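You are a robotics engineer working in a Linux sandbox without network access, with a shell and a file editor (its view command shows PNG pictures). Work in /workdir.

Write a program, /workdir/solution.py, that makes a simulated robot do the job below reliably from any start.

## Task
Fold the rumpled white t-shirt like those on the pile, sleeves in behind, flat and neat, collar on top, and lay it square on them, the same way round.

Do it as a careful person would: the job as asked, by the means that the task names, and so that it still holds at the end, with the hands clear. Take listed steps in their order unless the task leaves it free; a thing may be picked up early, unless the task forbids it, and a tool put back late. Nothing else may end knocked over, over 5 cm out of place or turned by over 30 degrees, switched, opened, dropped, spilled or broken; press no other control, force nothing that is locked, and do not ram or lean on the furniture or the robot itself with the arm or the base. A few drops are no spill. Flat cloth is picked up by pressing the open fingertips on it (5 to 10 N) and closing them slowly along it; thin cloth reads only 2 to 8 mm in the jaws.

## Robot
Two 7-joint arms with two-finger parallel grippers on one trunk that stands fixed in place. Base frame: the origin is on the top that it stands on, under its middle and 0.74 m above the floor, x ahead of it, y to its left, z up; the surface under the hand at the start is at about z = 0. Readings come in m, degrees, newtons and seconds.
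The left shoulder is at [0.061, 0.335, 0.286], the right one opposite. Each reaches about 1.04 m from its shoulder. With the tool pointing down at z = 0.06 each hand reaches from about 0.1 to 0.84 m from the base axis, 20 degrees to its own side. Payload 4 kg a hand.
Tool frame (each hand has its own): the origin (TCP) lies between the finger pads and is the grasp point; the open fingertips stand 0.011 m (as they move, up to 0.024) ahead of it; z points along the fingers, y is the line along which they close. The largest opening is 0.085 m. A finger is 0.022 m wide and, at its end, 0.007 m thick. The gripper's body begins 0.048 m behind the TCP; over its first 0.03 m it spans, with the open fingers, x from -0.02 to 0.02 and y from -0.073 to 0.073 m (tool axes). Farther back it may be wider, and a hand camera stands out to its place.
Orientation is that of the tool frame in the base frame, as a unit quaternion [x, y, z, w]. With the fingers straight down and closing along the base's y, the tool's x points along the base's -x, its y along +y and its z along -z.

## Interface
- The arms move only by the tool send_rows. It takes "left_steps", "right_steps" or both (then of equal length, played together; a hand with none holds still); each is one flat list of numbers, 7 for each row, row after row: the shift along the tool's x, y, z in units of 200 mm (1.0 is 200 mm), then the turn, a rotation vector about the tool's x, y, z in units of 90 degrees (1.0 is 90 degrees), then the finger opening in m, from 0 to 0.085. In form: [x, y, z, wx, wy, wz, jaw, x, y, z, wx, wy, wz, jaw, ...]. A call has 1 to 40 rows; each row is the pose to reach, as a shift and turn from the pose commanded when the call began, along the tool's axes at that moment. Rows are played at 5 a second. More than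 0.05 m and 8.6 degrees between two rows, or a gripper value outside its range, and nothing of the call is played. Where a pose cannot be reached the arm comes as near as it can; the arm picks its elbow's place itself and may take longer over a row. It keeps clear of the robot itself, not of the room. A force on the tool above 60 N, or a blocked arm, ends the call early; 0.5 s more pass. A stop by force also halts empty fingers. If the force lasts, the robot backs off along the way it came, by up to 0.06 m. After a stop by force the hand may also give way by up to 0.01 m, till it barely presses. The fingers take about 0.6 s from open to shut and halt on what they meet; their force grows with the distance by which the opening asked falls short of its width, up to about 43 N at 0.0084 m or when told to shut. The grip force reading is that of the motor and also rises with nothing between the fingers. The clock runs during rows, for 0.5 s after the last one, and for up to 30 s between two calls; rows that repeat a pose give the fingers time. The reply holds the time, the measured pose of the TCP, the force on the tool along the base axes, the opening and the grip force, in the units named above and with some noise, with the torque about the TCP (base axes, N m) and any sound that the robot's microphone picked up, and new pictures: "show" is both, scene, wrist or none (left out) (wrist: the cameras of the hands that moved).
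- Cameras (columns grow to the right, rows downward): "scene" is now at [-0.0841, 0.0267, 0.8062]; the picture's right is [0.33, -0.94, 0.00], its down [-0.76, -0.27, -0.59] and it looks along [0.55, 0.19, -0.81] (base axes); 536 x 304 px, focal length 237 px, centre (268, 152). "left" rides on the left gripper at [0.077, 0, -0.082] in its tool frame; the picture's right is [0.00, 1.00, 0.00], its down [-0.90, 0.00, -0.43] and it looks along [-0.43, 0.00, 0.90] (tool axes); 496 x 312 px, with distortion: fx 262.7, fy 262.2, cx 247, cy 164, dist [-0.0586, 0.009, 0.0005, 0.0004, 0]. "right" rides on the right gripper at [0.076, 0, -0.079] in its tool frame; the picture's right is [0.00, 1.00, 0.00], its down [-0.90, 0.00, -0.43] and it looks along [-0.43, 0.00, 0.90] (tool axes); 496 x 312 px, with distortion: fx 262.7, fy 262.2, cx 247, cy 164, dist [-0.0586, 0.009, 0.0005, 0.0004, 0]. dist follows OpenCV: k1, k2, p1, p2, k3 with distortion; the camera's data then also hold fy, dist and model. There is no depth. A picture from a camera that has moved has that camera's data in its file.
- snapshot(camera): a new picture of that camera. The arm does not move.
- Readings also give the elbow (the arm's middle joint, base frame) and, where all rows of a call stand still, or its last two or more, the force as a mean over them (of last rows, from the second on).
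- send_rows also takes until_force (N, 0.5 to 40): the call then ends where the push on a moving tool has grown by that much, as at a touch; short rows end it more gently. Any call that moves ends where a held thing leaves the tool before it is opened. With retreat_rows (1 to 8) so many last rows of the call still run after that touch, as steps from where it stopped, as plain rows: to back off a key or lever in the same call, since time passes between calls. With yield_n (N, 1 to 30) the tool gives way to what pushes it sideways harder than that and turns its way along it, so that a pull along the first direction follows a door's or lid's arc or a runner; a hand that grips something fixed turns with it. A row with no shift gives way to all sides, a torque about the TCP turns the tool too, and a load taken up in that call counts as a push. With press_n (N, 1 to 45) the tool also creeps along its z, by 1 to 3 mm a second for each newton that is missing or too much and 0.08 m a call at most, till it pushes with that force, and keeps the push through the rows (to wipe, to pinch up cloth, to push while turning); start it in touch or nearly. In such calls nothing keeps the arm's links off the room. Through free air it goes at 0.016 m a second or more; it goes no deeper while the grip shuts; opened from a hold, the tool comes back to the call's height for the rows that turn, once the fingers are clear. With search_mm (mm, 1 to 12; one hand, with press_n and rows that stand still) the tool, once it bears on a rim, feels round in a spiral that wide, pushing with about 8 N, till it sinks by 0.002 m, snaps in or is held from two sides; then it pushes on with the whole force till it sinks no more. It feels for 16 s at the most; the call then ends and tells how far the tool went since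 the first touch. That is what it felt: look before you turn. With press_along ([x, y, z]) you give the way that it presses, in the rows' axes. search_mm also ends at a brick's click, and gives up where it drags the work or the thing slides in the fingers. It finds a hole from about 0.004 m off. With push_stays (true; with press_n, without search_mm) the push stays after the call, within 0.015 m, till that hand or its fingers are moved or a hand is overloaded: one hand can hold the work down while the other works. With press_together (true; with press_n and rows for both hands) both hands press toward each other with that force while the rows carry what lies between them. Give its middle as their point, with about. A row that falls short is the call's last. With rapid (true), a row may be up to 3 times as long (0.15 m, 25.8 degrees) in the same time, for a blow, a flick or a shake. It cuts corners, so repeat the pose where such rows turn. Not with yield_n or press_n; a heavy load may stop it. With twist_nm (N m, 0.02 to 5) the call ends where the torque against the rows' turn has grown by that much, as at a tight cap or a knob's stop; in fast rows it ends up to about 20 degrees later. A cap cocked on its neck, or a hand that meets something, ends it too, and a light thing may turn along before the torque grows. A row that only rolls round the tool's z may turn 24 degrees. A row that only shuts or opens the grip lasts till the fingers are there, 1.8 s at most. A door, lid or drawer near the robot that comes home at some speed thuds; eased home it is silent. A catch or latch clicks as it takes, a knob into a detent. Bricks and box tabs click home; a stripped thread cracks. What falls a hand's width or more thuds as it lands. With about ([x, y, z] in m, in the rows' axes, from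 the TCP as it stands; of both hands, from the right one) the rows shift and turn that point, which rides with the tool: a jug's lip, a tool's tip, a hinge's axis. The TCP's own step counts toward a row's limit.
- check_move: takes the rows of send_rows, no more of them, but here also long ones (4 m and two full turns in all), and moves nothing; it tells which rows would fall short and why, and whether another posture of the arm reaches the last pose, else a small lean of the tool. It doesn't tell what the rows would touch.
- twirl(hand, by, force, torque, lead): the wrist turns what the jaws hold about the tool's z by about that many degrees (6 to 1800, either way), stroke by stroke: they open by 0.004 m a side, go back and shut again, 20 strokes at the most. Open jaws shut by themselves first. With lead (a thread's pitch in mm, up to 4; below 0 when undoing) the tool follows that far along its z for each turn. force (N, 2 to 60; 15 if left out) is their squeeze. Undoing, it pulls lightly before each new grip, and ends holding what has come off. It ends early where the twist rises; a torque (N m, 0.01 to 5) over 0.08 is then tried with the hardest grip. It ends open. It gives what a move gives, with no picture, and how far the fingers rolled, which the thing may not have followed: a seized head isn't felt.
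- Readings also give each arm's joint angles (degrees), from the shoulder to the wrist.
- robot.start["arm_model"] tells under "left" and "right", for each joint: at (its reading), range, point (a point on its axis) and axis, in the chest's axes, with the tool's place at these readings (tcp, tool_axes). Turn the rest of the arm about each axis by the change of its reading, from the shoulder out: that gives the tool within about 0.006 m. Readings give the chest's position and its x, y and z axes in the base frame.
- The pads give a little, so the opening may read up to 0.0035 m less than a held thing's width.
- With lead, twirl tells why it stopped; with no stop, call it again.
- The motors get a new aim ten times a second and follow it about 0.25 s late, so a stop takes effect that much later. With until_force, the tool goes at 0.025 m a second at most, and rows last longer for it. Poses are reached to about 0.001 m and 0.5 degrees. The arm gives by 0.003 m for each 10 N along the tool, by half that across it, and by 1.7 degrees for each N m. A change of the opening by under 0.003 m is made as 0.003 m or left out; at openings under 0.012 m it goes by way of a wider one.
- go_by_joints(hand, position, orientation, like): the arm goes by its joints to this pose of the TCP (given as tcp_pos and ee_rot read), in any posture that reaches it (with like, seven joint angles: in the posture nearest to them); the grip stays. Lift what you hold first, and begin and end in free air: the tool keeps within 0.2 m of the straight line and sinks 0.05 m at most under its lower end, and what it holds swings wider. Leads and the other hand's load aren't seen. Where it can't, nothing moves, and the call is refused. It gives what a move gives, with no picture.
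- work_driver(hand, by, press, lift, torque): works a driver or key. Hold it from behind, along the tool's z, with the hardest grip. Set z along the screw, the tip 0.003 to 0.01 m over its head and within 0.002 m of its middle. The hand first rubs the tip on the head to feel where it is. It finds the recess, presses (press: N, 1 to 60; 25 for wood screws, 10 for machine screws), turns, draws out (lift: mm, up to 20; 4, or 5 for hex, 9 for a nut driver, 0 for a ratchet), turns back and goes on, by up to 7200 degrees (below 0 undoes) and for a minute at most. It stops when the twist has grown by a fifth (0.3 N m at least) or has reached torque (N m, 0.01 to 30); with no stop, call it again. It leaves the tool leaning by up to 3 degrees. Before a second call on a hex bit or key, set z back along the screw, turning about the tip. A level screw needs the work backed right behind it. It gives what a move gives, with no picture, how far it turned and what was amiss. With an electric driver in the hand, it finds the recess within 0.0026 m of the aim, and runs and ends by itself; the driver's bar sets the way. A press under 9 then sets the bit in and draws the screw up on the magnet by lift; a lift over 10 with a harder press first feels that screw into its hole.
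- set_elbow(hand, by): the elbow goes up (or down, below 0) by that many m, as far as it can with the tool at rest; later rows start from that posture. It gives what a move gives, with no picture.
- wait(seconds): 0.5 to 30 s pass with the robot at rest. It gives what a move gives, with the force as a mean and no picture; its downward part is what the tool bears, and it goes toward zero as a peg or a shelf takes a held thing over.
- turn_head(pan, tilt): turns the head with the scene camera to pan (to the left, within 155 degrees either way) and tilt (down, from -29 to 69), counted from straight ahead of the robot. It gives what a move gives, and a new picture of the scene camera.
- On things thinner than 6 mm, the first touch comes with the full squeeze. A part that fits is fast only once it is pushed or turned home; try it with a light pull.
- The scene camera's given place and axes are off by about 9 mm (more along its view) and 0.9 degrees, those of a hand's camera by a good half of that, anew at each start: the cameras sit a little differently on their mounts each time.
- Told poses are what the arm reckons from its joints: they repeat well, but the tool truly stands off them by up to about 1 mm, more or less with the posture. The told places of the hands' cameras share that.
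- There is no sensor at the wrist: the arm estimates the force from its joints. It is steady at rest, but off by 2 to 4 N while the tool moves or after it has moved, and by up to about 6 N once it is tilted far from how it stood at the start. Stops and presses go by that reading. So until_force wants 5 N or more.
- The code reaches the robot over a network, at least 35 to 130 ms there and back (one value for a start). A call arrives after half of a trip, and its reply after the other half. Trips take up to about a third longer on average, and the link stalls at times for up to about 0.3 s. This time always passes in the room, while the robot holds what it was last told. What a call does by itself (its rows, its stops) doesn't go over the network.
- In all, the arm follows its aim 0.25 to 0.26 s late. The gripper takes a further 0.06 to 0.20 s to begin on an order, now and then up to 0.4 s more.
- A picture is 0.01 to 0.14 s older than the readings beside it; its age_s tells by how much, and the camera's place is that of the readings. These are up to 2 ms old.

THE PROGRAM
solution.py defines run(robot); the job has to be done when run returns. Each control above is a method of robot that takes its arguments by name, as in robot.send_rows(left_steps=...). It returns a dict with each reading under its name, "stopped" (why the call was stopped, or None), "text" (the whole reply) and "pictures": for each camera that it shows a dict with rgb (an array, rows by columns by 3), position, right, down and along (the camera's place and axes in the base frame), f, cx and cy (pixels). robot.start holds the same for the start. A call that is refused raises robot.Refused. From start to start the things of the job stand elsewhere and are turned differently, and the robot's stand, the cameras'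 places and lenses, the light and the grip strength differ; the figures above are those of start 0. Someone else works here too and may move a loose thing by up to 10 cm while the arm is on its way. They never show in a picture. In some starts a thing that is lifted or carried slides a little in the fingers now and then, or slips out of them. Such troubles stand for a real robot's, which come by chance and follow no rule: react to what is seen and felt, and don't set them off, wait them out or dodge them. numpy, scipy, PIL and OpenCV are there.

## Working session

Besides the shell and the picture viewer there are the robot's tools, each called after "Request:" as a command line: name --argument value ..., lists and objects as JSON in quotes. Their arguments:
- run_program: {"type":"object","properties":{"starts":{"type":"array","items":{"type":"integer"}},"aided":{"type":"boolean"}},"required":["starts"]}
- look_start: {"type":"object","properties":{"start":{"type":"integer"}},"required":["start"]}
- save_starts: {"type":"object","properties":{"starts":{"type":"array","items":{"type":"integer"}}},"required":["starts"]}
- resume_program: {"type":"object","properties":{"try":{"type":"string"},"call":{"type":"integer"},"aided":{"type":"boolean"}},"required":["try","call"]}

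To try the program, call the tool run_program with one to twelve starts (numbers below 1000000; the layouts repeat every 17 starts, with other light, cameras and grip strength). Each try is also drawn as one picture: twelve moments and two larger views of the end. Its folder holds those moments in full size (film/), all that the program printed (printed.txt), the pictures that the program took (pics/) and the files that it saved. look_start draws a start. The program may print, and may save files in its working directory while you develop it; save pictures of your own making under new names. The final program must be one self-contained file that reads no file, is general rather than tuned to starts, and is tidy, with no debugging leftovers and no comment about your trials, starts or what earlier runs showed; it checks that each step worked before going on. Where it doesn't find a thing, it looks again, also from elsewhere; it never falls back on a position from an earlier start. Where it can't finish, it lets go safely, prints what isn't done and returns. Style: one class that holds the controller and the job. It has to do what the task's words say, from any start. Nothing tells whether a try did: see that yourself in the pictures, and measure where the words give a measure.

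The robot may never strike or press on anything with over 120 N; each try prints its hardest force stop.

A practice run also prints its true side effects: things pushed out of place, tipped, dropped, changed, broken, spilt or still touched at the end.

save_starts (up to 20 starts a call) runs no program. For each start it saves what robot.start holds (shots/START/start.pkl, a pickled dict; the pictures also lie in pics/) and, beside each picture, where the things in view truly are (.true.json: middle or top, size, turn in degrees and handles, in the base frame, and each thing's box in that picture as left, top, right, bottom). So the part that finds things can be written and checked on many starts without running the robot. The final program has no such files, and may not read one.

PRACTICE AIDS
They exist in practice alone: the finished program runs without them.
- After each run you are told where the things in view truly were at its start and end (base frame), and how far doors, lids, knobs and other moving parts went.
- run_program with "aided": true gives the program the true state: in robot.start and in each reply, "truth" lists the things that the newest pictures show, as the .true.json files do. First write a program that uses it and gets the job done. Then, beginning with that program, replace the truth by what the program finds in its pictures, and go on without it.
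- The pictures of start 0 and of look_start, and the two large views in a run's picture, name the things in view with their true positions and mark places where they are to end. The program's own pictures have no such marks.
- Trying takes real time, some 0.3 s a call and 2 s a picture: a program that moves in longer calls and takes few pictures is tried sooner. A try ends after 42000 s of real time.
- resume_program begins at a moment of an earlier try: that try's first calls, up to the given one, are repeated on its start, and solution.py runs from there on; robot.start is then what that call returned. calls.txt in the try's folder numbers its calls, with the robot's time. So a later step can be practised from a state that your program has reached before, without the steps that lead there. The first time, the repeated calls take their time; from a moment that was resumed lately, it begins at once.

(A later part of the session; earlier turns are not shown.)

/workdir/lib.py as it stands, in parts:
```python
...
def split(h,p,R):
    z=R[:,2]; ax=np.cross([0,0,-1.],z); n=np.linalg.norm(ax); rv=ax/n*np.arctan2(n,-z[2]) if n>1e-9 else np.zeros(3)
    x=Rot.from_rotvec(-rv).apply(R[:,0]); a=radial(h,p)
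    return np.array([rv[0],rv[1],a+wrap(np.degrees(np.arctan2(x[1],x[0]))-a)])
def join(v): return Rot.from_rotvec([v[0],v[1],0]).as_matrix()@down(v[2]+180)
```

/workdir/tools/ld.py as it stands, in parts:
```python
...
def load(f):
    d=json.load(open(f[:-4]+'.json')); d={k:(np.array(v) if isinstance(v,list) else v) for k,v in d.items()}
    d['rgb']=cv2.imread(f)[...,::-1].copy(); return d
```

View /workdir/view/s.png

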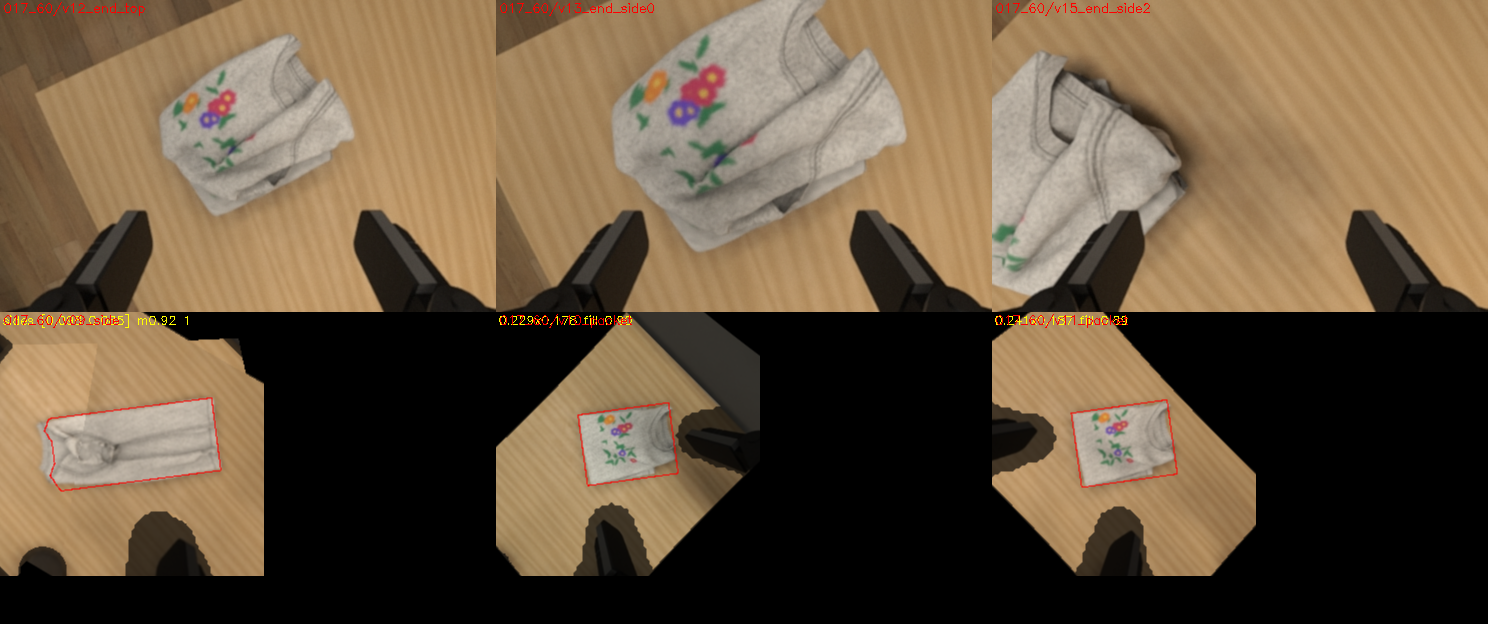

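```bash
cd /workdir && python3 - <<'E'
import json,glob,numpy as np,pickle
for k in range(17):
    T={}
    for f in glob.glob(f'shots/{k}/pics/*.true.json')+glob.glob(f'shots/{k}/*.true.json'):
        d=json.load(open(f)); d=d if isinstance(d,list) else d.get('things',d)
        for t in d: T[(t['name'],tuple(t['centre']))]=t
    print(k,[(n[:6],c,t.get('yaw')) for (n,c),t in T.items() if 'shirt' in n])
E
cat tools/mklay.py; cat tools/big.py; for k in 52 53 60 61 207; do echo $k; grep -n "^LOOK\|^HANDLE\|^sides\|^box\|again\|over" runs/017_start$k/log.txt | cut -c1-110 | tail -14; ls runs/017_start$k/look*| tr '\n' ' ' | sed 's/runs[^ ]*look//g'; echo; done
```

```text
0 [('white ', (0.438, 0.297, 0.024), None), ('folded', (0.504, 0.668, 0.031), -133.0), ('folded', (0.514, 0.664, 0.01), -136.0)]
1 [('white ', (0.186, 0.13, 0.024), None), ('folded', (0.323, 0.424, 0.031), -129.0), ('folded', (0.337, 0.421, 0.01), -132.0)]
2 [('white ', (0.378, 0.324, 0.024), None), ('folded', (0.475, 0.603, 0.031), -132.0), ('folded', (0.486, 0.599, 0.01), -135.0)]
3 [('white ', (0.239, -0.056, 0.024), None), ('folded', (0.247, 0.229, 0.031), -89.0), ('folded', (0.257, 0.233, 0.01), -92.0)]
4 [('white ', (0.169, -0.139, 0.024), None), ('folded', (0.466, -0.284, 0.031), 139.0), ('folded', (0.462, -0.297, 0.01), 137.0)]
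5 [('white ', (0.338, -0.287, 0.024), None)]
6 [('white ', (0.28, 0.376, 0.024), None), ('folded', (0.456, 0.645, 0.031), -135.0), ('folded', (0.465, 0.64, 0.01), -138.0)]
7 [('white ', (0.337, 0.493, 0.024), None), ('folded', (0.466, 0.739, 0.031), -134.0)]
8 [('white ', (0.269, -0.186, 0.024), None), ('folded', (0.58, -0.279, 0.031), 131.0), ('folded', (0.572, -0.285, 0.01), 128.0)]
9 [('white ', (0.447, 0.306, 0.024), None), ('folded', (0.589, 0.556, 0.031), -129.0), ('folded', (0.604, 0.553, 0.01), -131.0)]
10 [('white ', (0.176, -0.136, 0.024), None), ('folded', (0.482, -0.257, 0.031), 132.0), ('folded', (0.475, -0.264, 0.01), 129.0)]
11 [('white ', (0.368, 0.28, 0.024), None), ('folded', (0.595, 0.502, 0.031), -136.0), ('folded', (0.604, 0.496, 0.01), -138.0)]
12 [('white ', (0.334, -0.286, 0.024), None), ('folded', (0.647, -0.345, 0.031), 144.0)]
13 [('white ', (0.378, 0.344, 0.024), None), ('folded', (0.493, 0.684, 0.031), -134.0), ('folded', (0.502, 0.679, 0.01), -137.0)]
14 [('white ', (0.326, 0.342, 0.024), None), ('folded', (0.561, 0.576, 0.031), -139.0), ('folded', (0.568, 0.569, 0.01), -141.0)]
15 [('white ', (0.411, 0.346, 0.024), None), ('folded', (0.447, 0.679, 0.031), -128.0), ('folded', (0.462, 0.677, 0.01), -130.0)]
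16 [('white ', (0.207, -0.087, 0.024), None), ('folded', (0.523, -0.25, 0.031), 144.0), ('folded', (0.523, -0.266, 0.01), 141.0)]
import pickle,json,numpy as np,glob
E=pickle.load(open('tools/edges.pkl','rb')); L={}
for k in E:
    th=sum([json.load(open(f))['things'] for f in glob.glob(f'shots/{k}/pics/000_*.true.json')],[])
    ps=[t for t in th if 'yaw' in t]
    if not ps: print(k,'no pile'); ps=[dict(centre=[0.52,0.76,0.03],yaw=-135)]
    p=max(ps,key=lambda t:t['centre'][2]); h=[t for t in th if 'white' in t['name']][0]
    e=list(E[k])
    if k in(4,5,8,10,12,16): e[0]=(e[0][0],0.355,False)
    L[k]=dict(edges=e,pile=dict(centre=complex(*p['centre'][:2]),way=np.exp(1j*np.radians(p['yaw']+90)),length=0.232,width=0.194,top=0.042),heap=complex(*h['centre'][:2]))
pickle.dump(L,open('tools/layouts.pkl','wb'))
import sys; sys.path[:0]=['/workdir/tools']
from looks import *
# big.py run scale half cols k:look ...
run,sc,half,cols=sys.argv[1],float(sys.argv[2]),float(sys.argv[3]),int(sys.argv[4]); T=[]
for a in sys.argv[5:]:
    k,n_=a.split(':'); o,rgb,m,s,i,fr=loadlook(f'runs/{run}_start{k}/look{int(n_):03d}.pkl')
    c=np.argwhere(m); c=(c.min(0)+c.max(0))/2; n=int(half/C); g=np.median(rgb[m].max(-1))
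    im=np.clip((rgb*(200/g)-60)*1.35,0,255).astype('u1')
    im=cv2.getRectSubPix(im,(2*n,2*n),(float(round(c[1])),float(round(c[0]))))[::-1,::-1]
    im=cv2.resize(im,None,fx=sc,fy=sc,interpolation=cv2.INTER_CUBIC); cv2.putText(im,a,(2,11),0,0.45,(255,255,0),1); T.append(im)
while len(T)%cols: T.append(T[0]*0)
cv2.imwrite('view/s.png',np.vstack([np.hstack(T[i:i+cols]) for i in range(0,len(T),cols)])[...,::-1])
52
345:HANDLE fold cost 3.9 total 5.3 {'left': ['(0.522,0.115)', 10, '(0.283,-0.215)', 0, 10], 'right': ['(0.426,
362:trying again: a move ended early: stopped in row 19 (right hand): the held thing left the tool; the comman
363:[142] t=413.6 real=161 21 move<let_go<recovering<fold_in_half
366:[143] t=415.4 real=66 3 move<let_go<recovering<fold_in_half
368:   audit ['let_go', 'recovering', 'fold_in_half']: left 0.0@0 right 0.0@0 clash 7.2@2 of 3
369:[144] t=417.1 real=8 3 move<let_go<recovering<fold_in_half
380:LOOK (0.343,-0.054) area 0.058 cut 0
382:starting over: the shirt lost its shape
387:LOOK (0.343,-0.053) area 0.058 cut 0
392:HANDLE draw_out cost 0.1 total -5.5 {'left': ['(0.446,-0.010)', 0, '(0.582,0.078)', 58, 0]}
422:LOOK (0.443,0.056) area 0.040 cut 0
424:HANDLE draw_out cost 0.1 total 0.1 {'left': ['(0.298,0.030)', 0, '(0.582,0.078)', 163, 0]}
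454:LOOK (0.355,0.013) area 0.060 cut 0
456:HANDLE open_up cost 0.3 total 0.5 {'left': ['(0.564,0.075)', 0, '(0.606,0.060)', 21, 0], 'right': ['(0.190
029.pkl 034.pkl 039.pkl 044.pkl 051.pkl 064.pkl 075.pkl 087.pkl 102.pkl 114.pkl 123.pkl 134.pkl 148.pkl 150.pkl 162.pkl 174.pkl 
53
263:HANDLE open_up cost 1.5 total -0.6 {'left': ['(0.559,0.046)', 0, '(0.622,0.162)', 62, 0], 'right': ['(0.15
291:LOOK (0.417,0.059) area 0.103 cut 0
297:HANDLE lay_face_down cost 4.0 total 5.2 {'left': ['(0.411,0.242)', 0, '(0.582,0.141)', -81, 0], 'right': [
334:LOOK (0.381,0.060) area 0.134 cut 0
340:HANDLE lay_face_down cost 2.2 total 3.6 {'left': ['(0.420,-0.124)', 10, '(0.188,-0.006)', 179, 0], 'right'
366:LOOK (0.392,0.053) area 0.139 cut 4
372:HANDLE lay_face_down cost 1.3 total 2.7 {'right': ['(0.584,0.151)', 10, '(0.414,-0.117)', -115, 0], 'left'
405:LOOK (0.408,0.124) area 0.126 cut 0
411:HANDLE lay_face_down cost 0.9 total 2.1 {'right': ['(0.240,0.184)', 0, '(0.355,-0.123)', 113, 0], 'left': 
450:LOOK (0.354,0.075) area 0.144 cut 0
453:HANDLE fold cost 0.0 total 0.0 {'left': ['(0.560,0.153)', 0, '(0.497,0.199)', 0, 0], 'right': ['(0.446,-0.
485:LOOK (0.324,0.105) area 0.109 cut 0
487:sides [0.093 0.3  ] m0.93 -2 (0.478,0.247)
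488:HANDLE fold cost 0.0 total 0.0 {'left': ['(0.359,0.304)', 0, '(0.431,0.248)', 0, 0], 'right': ['(0.168,0.1
024.pkl 049.pkl 060.pkl 068.pkl 079.pkl 088.pkl 112.pkl 125.pkl 140.pkl 151.pkl 165.pkl 183.pkl 198.pkl 
60
280:sides [0.102 0.199] m0.91 3 (0.408,-0.098)
281:HANDLE fold cost 0.0 total 0.0 {'right': ['(0.532,-0.053)', 0, '(0.433,-0.065)', 0, 0], 'left': ['(0.543,0
305:LOOK (0.375,0.108) area 0.080 cut 0
307:sides [0.098 0.085] m0.92 1 (0.407,-0.103)
308:HANDLE fold cost 2.3 total 3.7 {'left': ['(0.412,0.309)', 21, '(0.465,-0.104)', 0, 10], 'right': ['(0.301,
338:LOOK (0.386,-0.014) area 0.037 cut 0
340:box 0.229x0.178 fill 0.90 (0.384,-0.019) 98
341:HANDLE stack cost 0.1 total 0.1 {'left': ['(0.372,0.072)', 0, '(0.516,0.618)', 44, 0]}
346:trying again: the right hand cannot get there: it found no way there; nothing moved
347:[137] t=395.9 real=3 2 move<let_go<recovering<stack
349:[138] t=396.9 real=3 2 move<let_go<recovering<stack
362:LOOK (0.392,-0.027) area 0.041 cut 0
364:box 0.241x0.187 fill 0.89 (0.390,-0.032) 98
365:HANDLE stack cost 0.1 total -0.3 {'left': ['(0.376,0.066)', 0, '(0.514,0.626)', 42, 0]}
024.pkl 040.pkl 054.pkl 070.pkl 084.pkl 097.pkl 110.pkl 121.pkl 134.pkl 143.pkl 
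61
248:LOOK (0.289,-0.060) area 0.070 cut 0
250:sides [0.098 0.068] m0.93 1 (0.182,-0.243)
251:HANDLE fold cost 7.2 total 7.2 {'right': ['(0.432,0.050)', 10, '(0.212,-0.274)', 0, 32], 'left': ['(0.343,
263:trying again: the arms would fall short
264:   audit ['let_go', 'recovering', 'fold_in_half']: left 1.8@1 right 0.0@0 clash 0.0@0 of 2
265:[108] t=348.6 real=4 2 move<let_go<recovering<fold_in_half
267:   audit ['let_go', 'recovering', 'fold_in_half']: left 1.8@0 right 0.0@0 clash 0.0@0 of 2
268:[109] t=349.9 real=5 2 move<let_go<recovering<fold_in_half
278:LOOK (0.281,-0.068) area 0.071 cut 0
280:sides [0.084 0.085] m0.93 -1 (0.156,-0.241)
281:HANDLE fold cost 9.3 total 10.1 {'left': ['(0.425,0.036)', 0, '(0.198,-0.280)', 0, 10], 'right': ['(0.339,
315:LOOK (0.206,-0.168) area 0.035 cut 0
317:box 0.225x0.182 fill 0.83 (0.205,-0.177) 62
318:HANDLE stack cost 0.3 total 0.3 {'right': ['(0.242,-0.108)', 10, '(0.556,-0.195)', -19, 0]}
021.pkl 031.pkl 041.pkl 050.pkl 062.pkl 080.pkl 091.pkl 103.pkl 112.pkl 125.pkl 
207
188:sides [0.084 0.3  ] m0.92 0 (0.420,-0.262)
189:HANDLE fold cost 0.0 total 0.0 {'right': ['(0.547,-0.236)', 0, '(0.476,-0.234)', 0, 0], 'left': ['(0.588,0
213:LOOK (0.417,-0.052) area 0.070 cut 0
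215:sides [0.045 0.129] m0.92 -4 (0.356,-0.258)
216:HANDLE fold cost 0.0 total 0.0 {'left': ['(0.495,0.026)', 0, '(0.463,0.029)', 0, 0]}
233:LOOK (0.405,-0.057) area 0.068 cut 0
235:sides [0.043 0.12 ] m0.95 4 (0.358,-0.259)
236:HANDLE fold cost 0.0 total 0.0 {'left': ['(0.478,0.028)', 0, '(0.446,0.029)', 0, 0]}
257:LOOK (0.388,-0.063) area 0.063 cut 0
259:sides [0.103 0.058] m0.92 5 (0.422,-0.255)
260:HANDLE fold cost 2.5 total 2.5 {'right': ['(0.436,0.108)', 21, '(0.457,-0.260)', 0, 10], 'left': ['(0.336,
291:LOOK (0.397,-0.178) area 0.036 cut 0
293:box 0.218x0.182 fill 0.87 (0.395,-0.182) 97
294:HANDLE stack cost 1.7 total 1.7 {'left': ['(0.385,-0.096)', 0, '(0.144,0.240)', 83, 32]}
025.pkl 034.pkl 047.pkl 058.pkl 068.pkl 079.pkl 090.pkl 099.pkl 110.pkl 124.pkl 
```

```bash
cd /workdir && python3 tools/big.py 017 1.45 0.26 4 60:97 60:110 60:121 60:134 61:80 61:91 61:103 61:125 52:114 52:123 52:134 53:198 207:68 207:79 207:90 207:124; grep -h "^pile" runs/017_start56/log.txt | head -3; grep -h "^pile" runs/01*_start*/log.txt | awk '{print $2,$3}' | sort | uniq -c | wc -l
```

```text
pile (0.655,-0.371) -143 0.218x0.183 top 0.040 fill 0.93 [([0.649, -0.372, 0.031], 128.0), ([0.64, -0.377, 0.01], 126.0)]
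pile (0.655,-0.370) -141 0.220x0.185 top 0.037 fill 0.93 [([0.649, -0.372, 0.031], 128.0), ([0.64, -0.377, 0.01], 126.0)]
74
```

View /workdir/view/s.png

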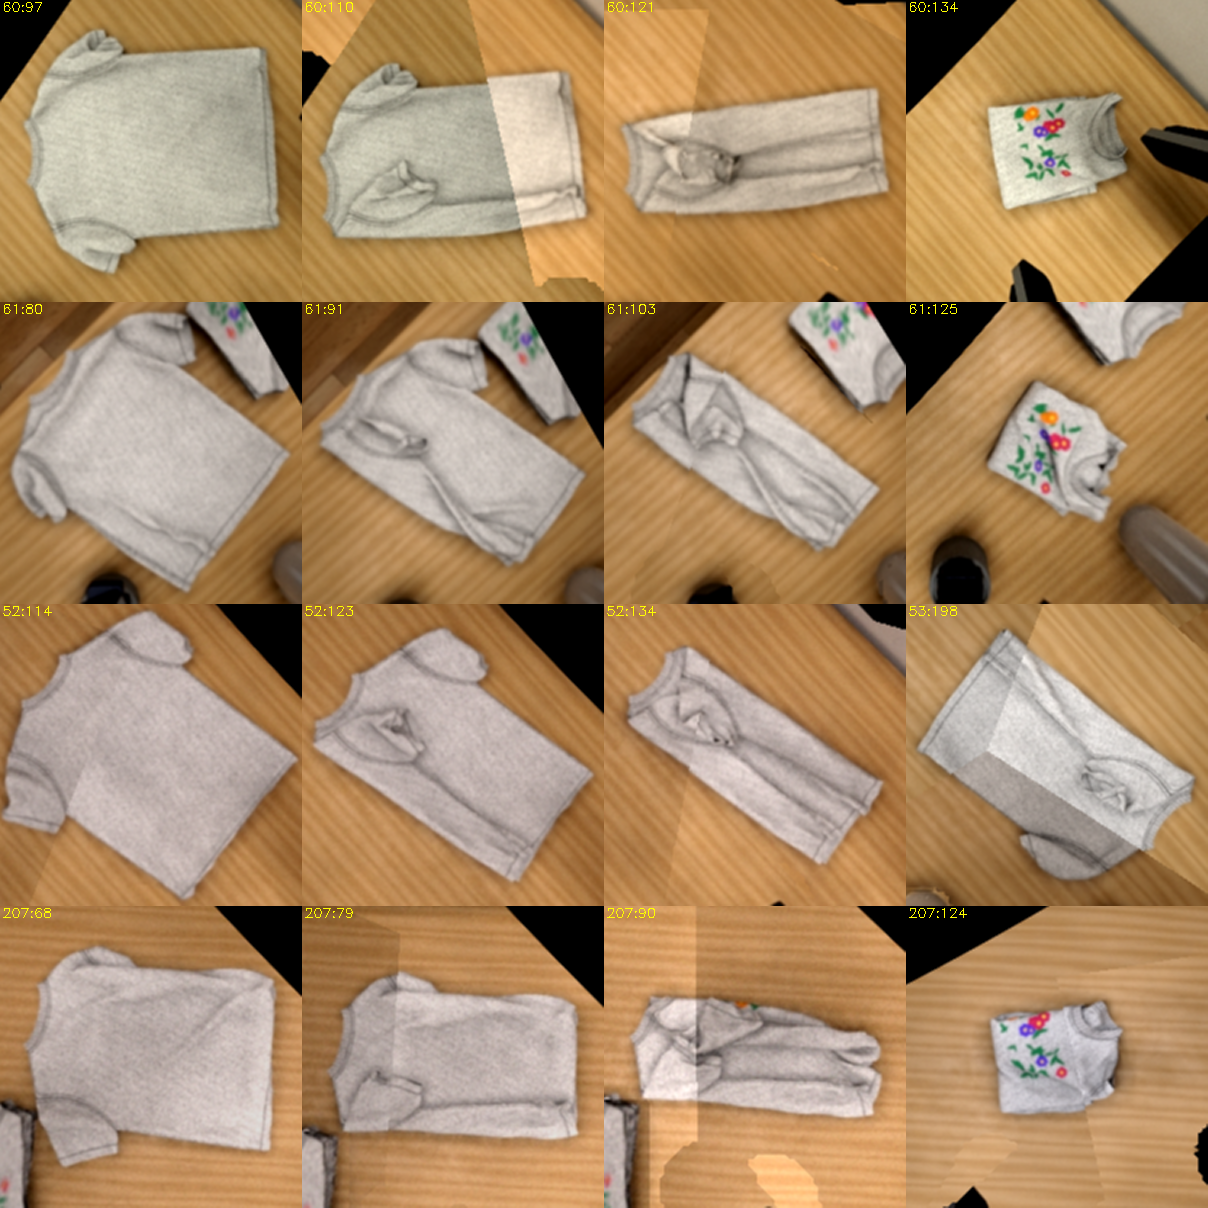

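```bash
cd /workdir && cat tools/grips.py; python3 - <<'E'
import re,glob,numpy as np
R=[]
for d in sorted(glob.glob('runs/01[4-7]_*')):
    try: L=open(d+'/log.txt').read().split('\n')
    except: continue
    who=''
    for i,l in enumerate(L):
        if l.startswith('HANDLE'): who=l.split()[1]
        if 'go<pinch' in l:
            t=l.split()[3]
            for x in L[i+1:i+3]:
                m=re.match(r'\s+([lr]) \[.*?, (\S+)\] F\[.*?, .*?, (\S+)\] w(\S+) g(\S+)',x)
                if m and float(m[4])<0.02: R.append((float(m[5]),float(m[4]),float(m[3]),m[1],who[:4],d[5:].replace('start',''),t))
R.sort()
print(len(R)); print(' '.join(f'{r[0]:.0f}/{r[1]*1e3:.1f}' for r in R))
import collections
for key in (3,4,5):
    c=collections.defaultdict(list)
    for r in R: c[r[key]].append(r[0]>19)
    print({k:f'{sum(v)}/{len(v)}' for k,v in c.items()})
E
```

```text
import re,glob,sys
for d in sorted(glob.glob(f'runs/{sys.argv[1]}_*')):
    out=[]
    for m in re.finditer(r'^\[\d+\] \S+ \S+ (\d+) move<go<pinch.*((?:\n     [lr] .*)*)',open(d+'/log.txt').read(),re.M):
        if int(m[1])>4: out.append('/'.join(f'{h}{float(w)*1e3:.1f}:{float(g):.0f}' for h,w,g in re.findall(r'     ([lr]) .* w(\S+) g(\S+)',m[2])))
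    print(d[5:],' '.join(out))
406
3/7.5 3/7.5 3/2.9 3/3.3 3/4.7 3/2.9 4/2.9 4/3.2 4/2.9 4/3.1 4/3.1 4/3.0 4/2.9 4/5.1 4/6.5 4/2.4 4/2.7 4/3.0 5/2.7 5/5.5 5/6.5 5/3.5 5/3.6 5/3.2 5/3.5 5/4.1 5/2.1 5/2.1 5/2.7 5/2.7 5/3.6 5/3.6 5/2.4 5/2.9 5/3.2 5/4.0 5/3.5 6/4.0 6/6.5 6/2.7 6/3.2 6/3.5 6/3.9 6/3.2 6/3.2 6/4.1 6/2.4 6/4.1 6/2.5 6/3.5 6/3.9 6/4.5 6/3.5 6/4.1 6/4.1 6/4.1 6/2.0 6/4.8 6/5.7 6/4.8 6/1.2 6/2.5 6/2.8 7/3.2 7/4.0 7/2.4 7/2.8 7/2.9 7/3.5 7/3.5 7/3.6 7/3.9 7/4.1 7/3.5 7/4.0 7/4.1 7/4.8 7/3.6 7/4.1 7/3.5 7/2.9 7/3.5 7/3.7 7/3.5 7/4.1 7/3.5 7/3.9 8/3.4 8/3.5 8/4.3 8/3.5 8/3.6 8/3.7 8/3.5 8/3.5 8/4.1 8/3.2 8/4.6 8/4.3 8/3.6 8/4.2 8/3.2 8/3.8 8/3.6 8/3.6 8/3.5 8/3.9 8/4.7 8/3.5 8/4.1 8/4.1 8/3.5 8/4.6 9/2.7 9/2.7 9/3.4 9/3.5 9/3.9 9/4.2 9/2.9 9/3.5 9/4.1 9/4.2 9/3.2 9/3.2 9/3.2 9/3.2 9/3.5 9/3.5 9/2.6 9/3.2 9/3.2 9/4.5 9/4.5 9/2.7 9/3.6 9/3.8 9/3.9 9/4.1 9/3.2 9/4.0 9/4.1 9/4.1 9/3.5 9/3.5 9/4.0 9/4.1 10/2.3 10/3.4 10/3.6 10/4.1 10/3.5 10/2.3 10/3.2 10/4.1 10/3.4 10/4.4 10/3.5 10/2.8 10/3.8 10/4.2 10/4.9 10/4.4 10/0.0 10/3.6 11/2.8 11/2.8 11/3.6 11/3.6 11/2.4 11/3.2 11/3.2 11/4.1 11/4.3 11/3.5 11/3.5 11/4.3 11/3.2 11/3.5 11/3.5 11/3.4 11/4.1 12/2.4 12/3.2 12/3.5 12/2.4 12/4.1 12/4.1 12/2.9 12/3.6 12/4.1 12/3.1 12/3.2 12/3.2 12/3.6 13/3.1 13/2.7 13/3.9 13/4.0 13/4.7 13/3.4 13/3.6 13/3.0 13/4.1 13/3.6 13/3.6 14/4.0 14/2.0 14/3.6 14/2.4 14/2.4 14/3.9 14/3.6 14/3.6 15/4.0 15/3.6 16/4.2 16/2.3 17/3.0 17/2.8 18/2.4 19/2.7 19/2.7 19/3.2 19/3.6 20/3.9 20/3.6 20/3.6 20/4.8 20/3.6 20/3.1 20/3.2 20/3.2 21/2.3 21/3.7 21/3.7 21/2.7 22/2.7 22/4.1 22/4.1 22/4.9 22/4.1 22/3.7 22/3.5 22/2.0 22/2.3 22/4.1 22/4.3 22/3.1 22/4.1 22/3.1 22/4.1 22/3.2 22/3.5 22/2.4 24/4.8 24/3.6 24/4.4 25/3.2 25/3.6 25/3.6 25/3.2 25/3.6 25/3.6 25/4.3 25/3.2 25/2.8 25/2.5 25/2.2 25/3.2 26/2.2 26/4.7 26/2.3 26/2.5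 26/4.6 26/1.9 26/2.5 26/3.2 26/3.6 26/4.2 26/3.2 26/3.2 26/3.0 26/4.3 27/3.5 28/3.2 29/2.1 30/3.2 30/2.1 30/3.5 30/2.3 30/3.2 30/3.9 30/2.8 30/3.5 31/3.9 31/2.8 31/3.2 31/3.2 31/3.8 31/4.1 31/4.1 31/2.3 31/2.8 31/3.2 31/4.1 31/2.8 31/3.9 31/3.2 31/2.7 31/1.9 32/2.6 32/3.5 32/2.6 32/3.8 32/3.2 32/4.5 33/2.0 33/3.6 34/2.7 34/3.2 34/4.0 34/4.4 34/4.4 34/0.0 34/2.4 34/5.3 35/0.0 35/0.0 35/2.7 35/3.2 35/1.9 35/2.7 35/3.4 35/3.2 35/3.2 35/2.3 36/0.0 36/1.9 36/3.6 36/1.9 36/2.0 36/2.3 36/2.0 36/4.6 36/2.0 36/2.1 36/2.4 36/3.0 36/4.2 36/1.9 36/3.6 36/1.9 36/2.3 36/2.3 37/2.4 37/1.6 37/2.3 38/2.4 38/3.1 38/3.2 38/2.0 38/3.9 38/2.4 38/2.3 38/2.4 38/3.1 38/3.5 38/3.5 38/2.0 38/2.7 38/2.7 38/2.3 40/2.3 40/1.7 40/3.6 40/4.0 41/2.5 42/4.0 42/2.1 42/2.5 42/4.4 42/3.2 42/2.1 42/2.9 42/2.1 42/3.2 44/1.5 44/2.4 44/2.0 44/2.0 44/4.0 44/2.4 44/2.4 44/3.2 44/3.2 44/2.0 44/2.8 44/3.6 44/4.1 44/2.0 44/2.4 44/2.8 44/3.6 44/2.4 44/2.4
{'r': '89/188', 'l': '96/218'}
{'lay_': '68/142', 'open': '30/84', 'draw': '41/81', 'fold': '43/95', 'stac': '3/4'}
{'014_45': '10/24', '014_47': '3/22', '017_57': '7/15', '017_64': '0/2', '017_58': '9/16', '014_37': '10/24', '014_49': '6/20', '014_46': '6/25', '017_52': '10/18', '014_43': '11/23', '017_55': '7/17', '014_39': '11/17', '017_61': '5/15', '017_56': '8/19', '017_59': '10/17', '017_53': '9/16', '017_207': '11/17', '017_51': '5/6', '017_60': '12/17', '014_35': '9/23', '014_34': '12/20', '014_36': '9/22', '014_38': '3/7', '014_42': '2/4'}
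```

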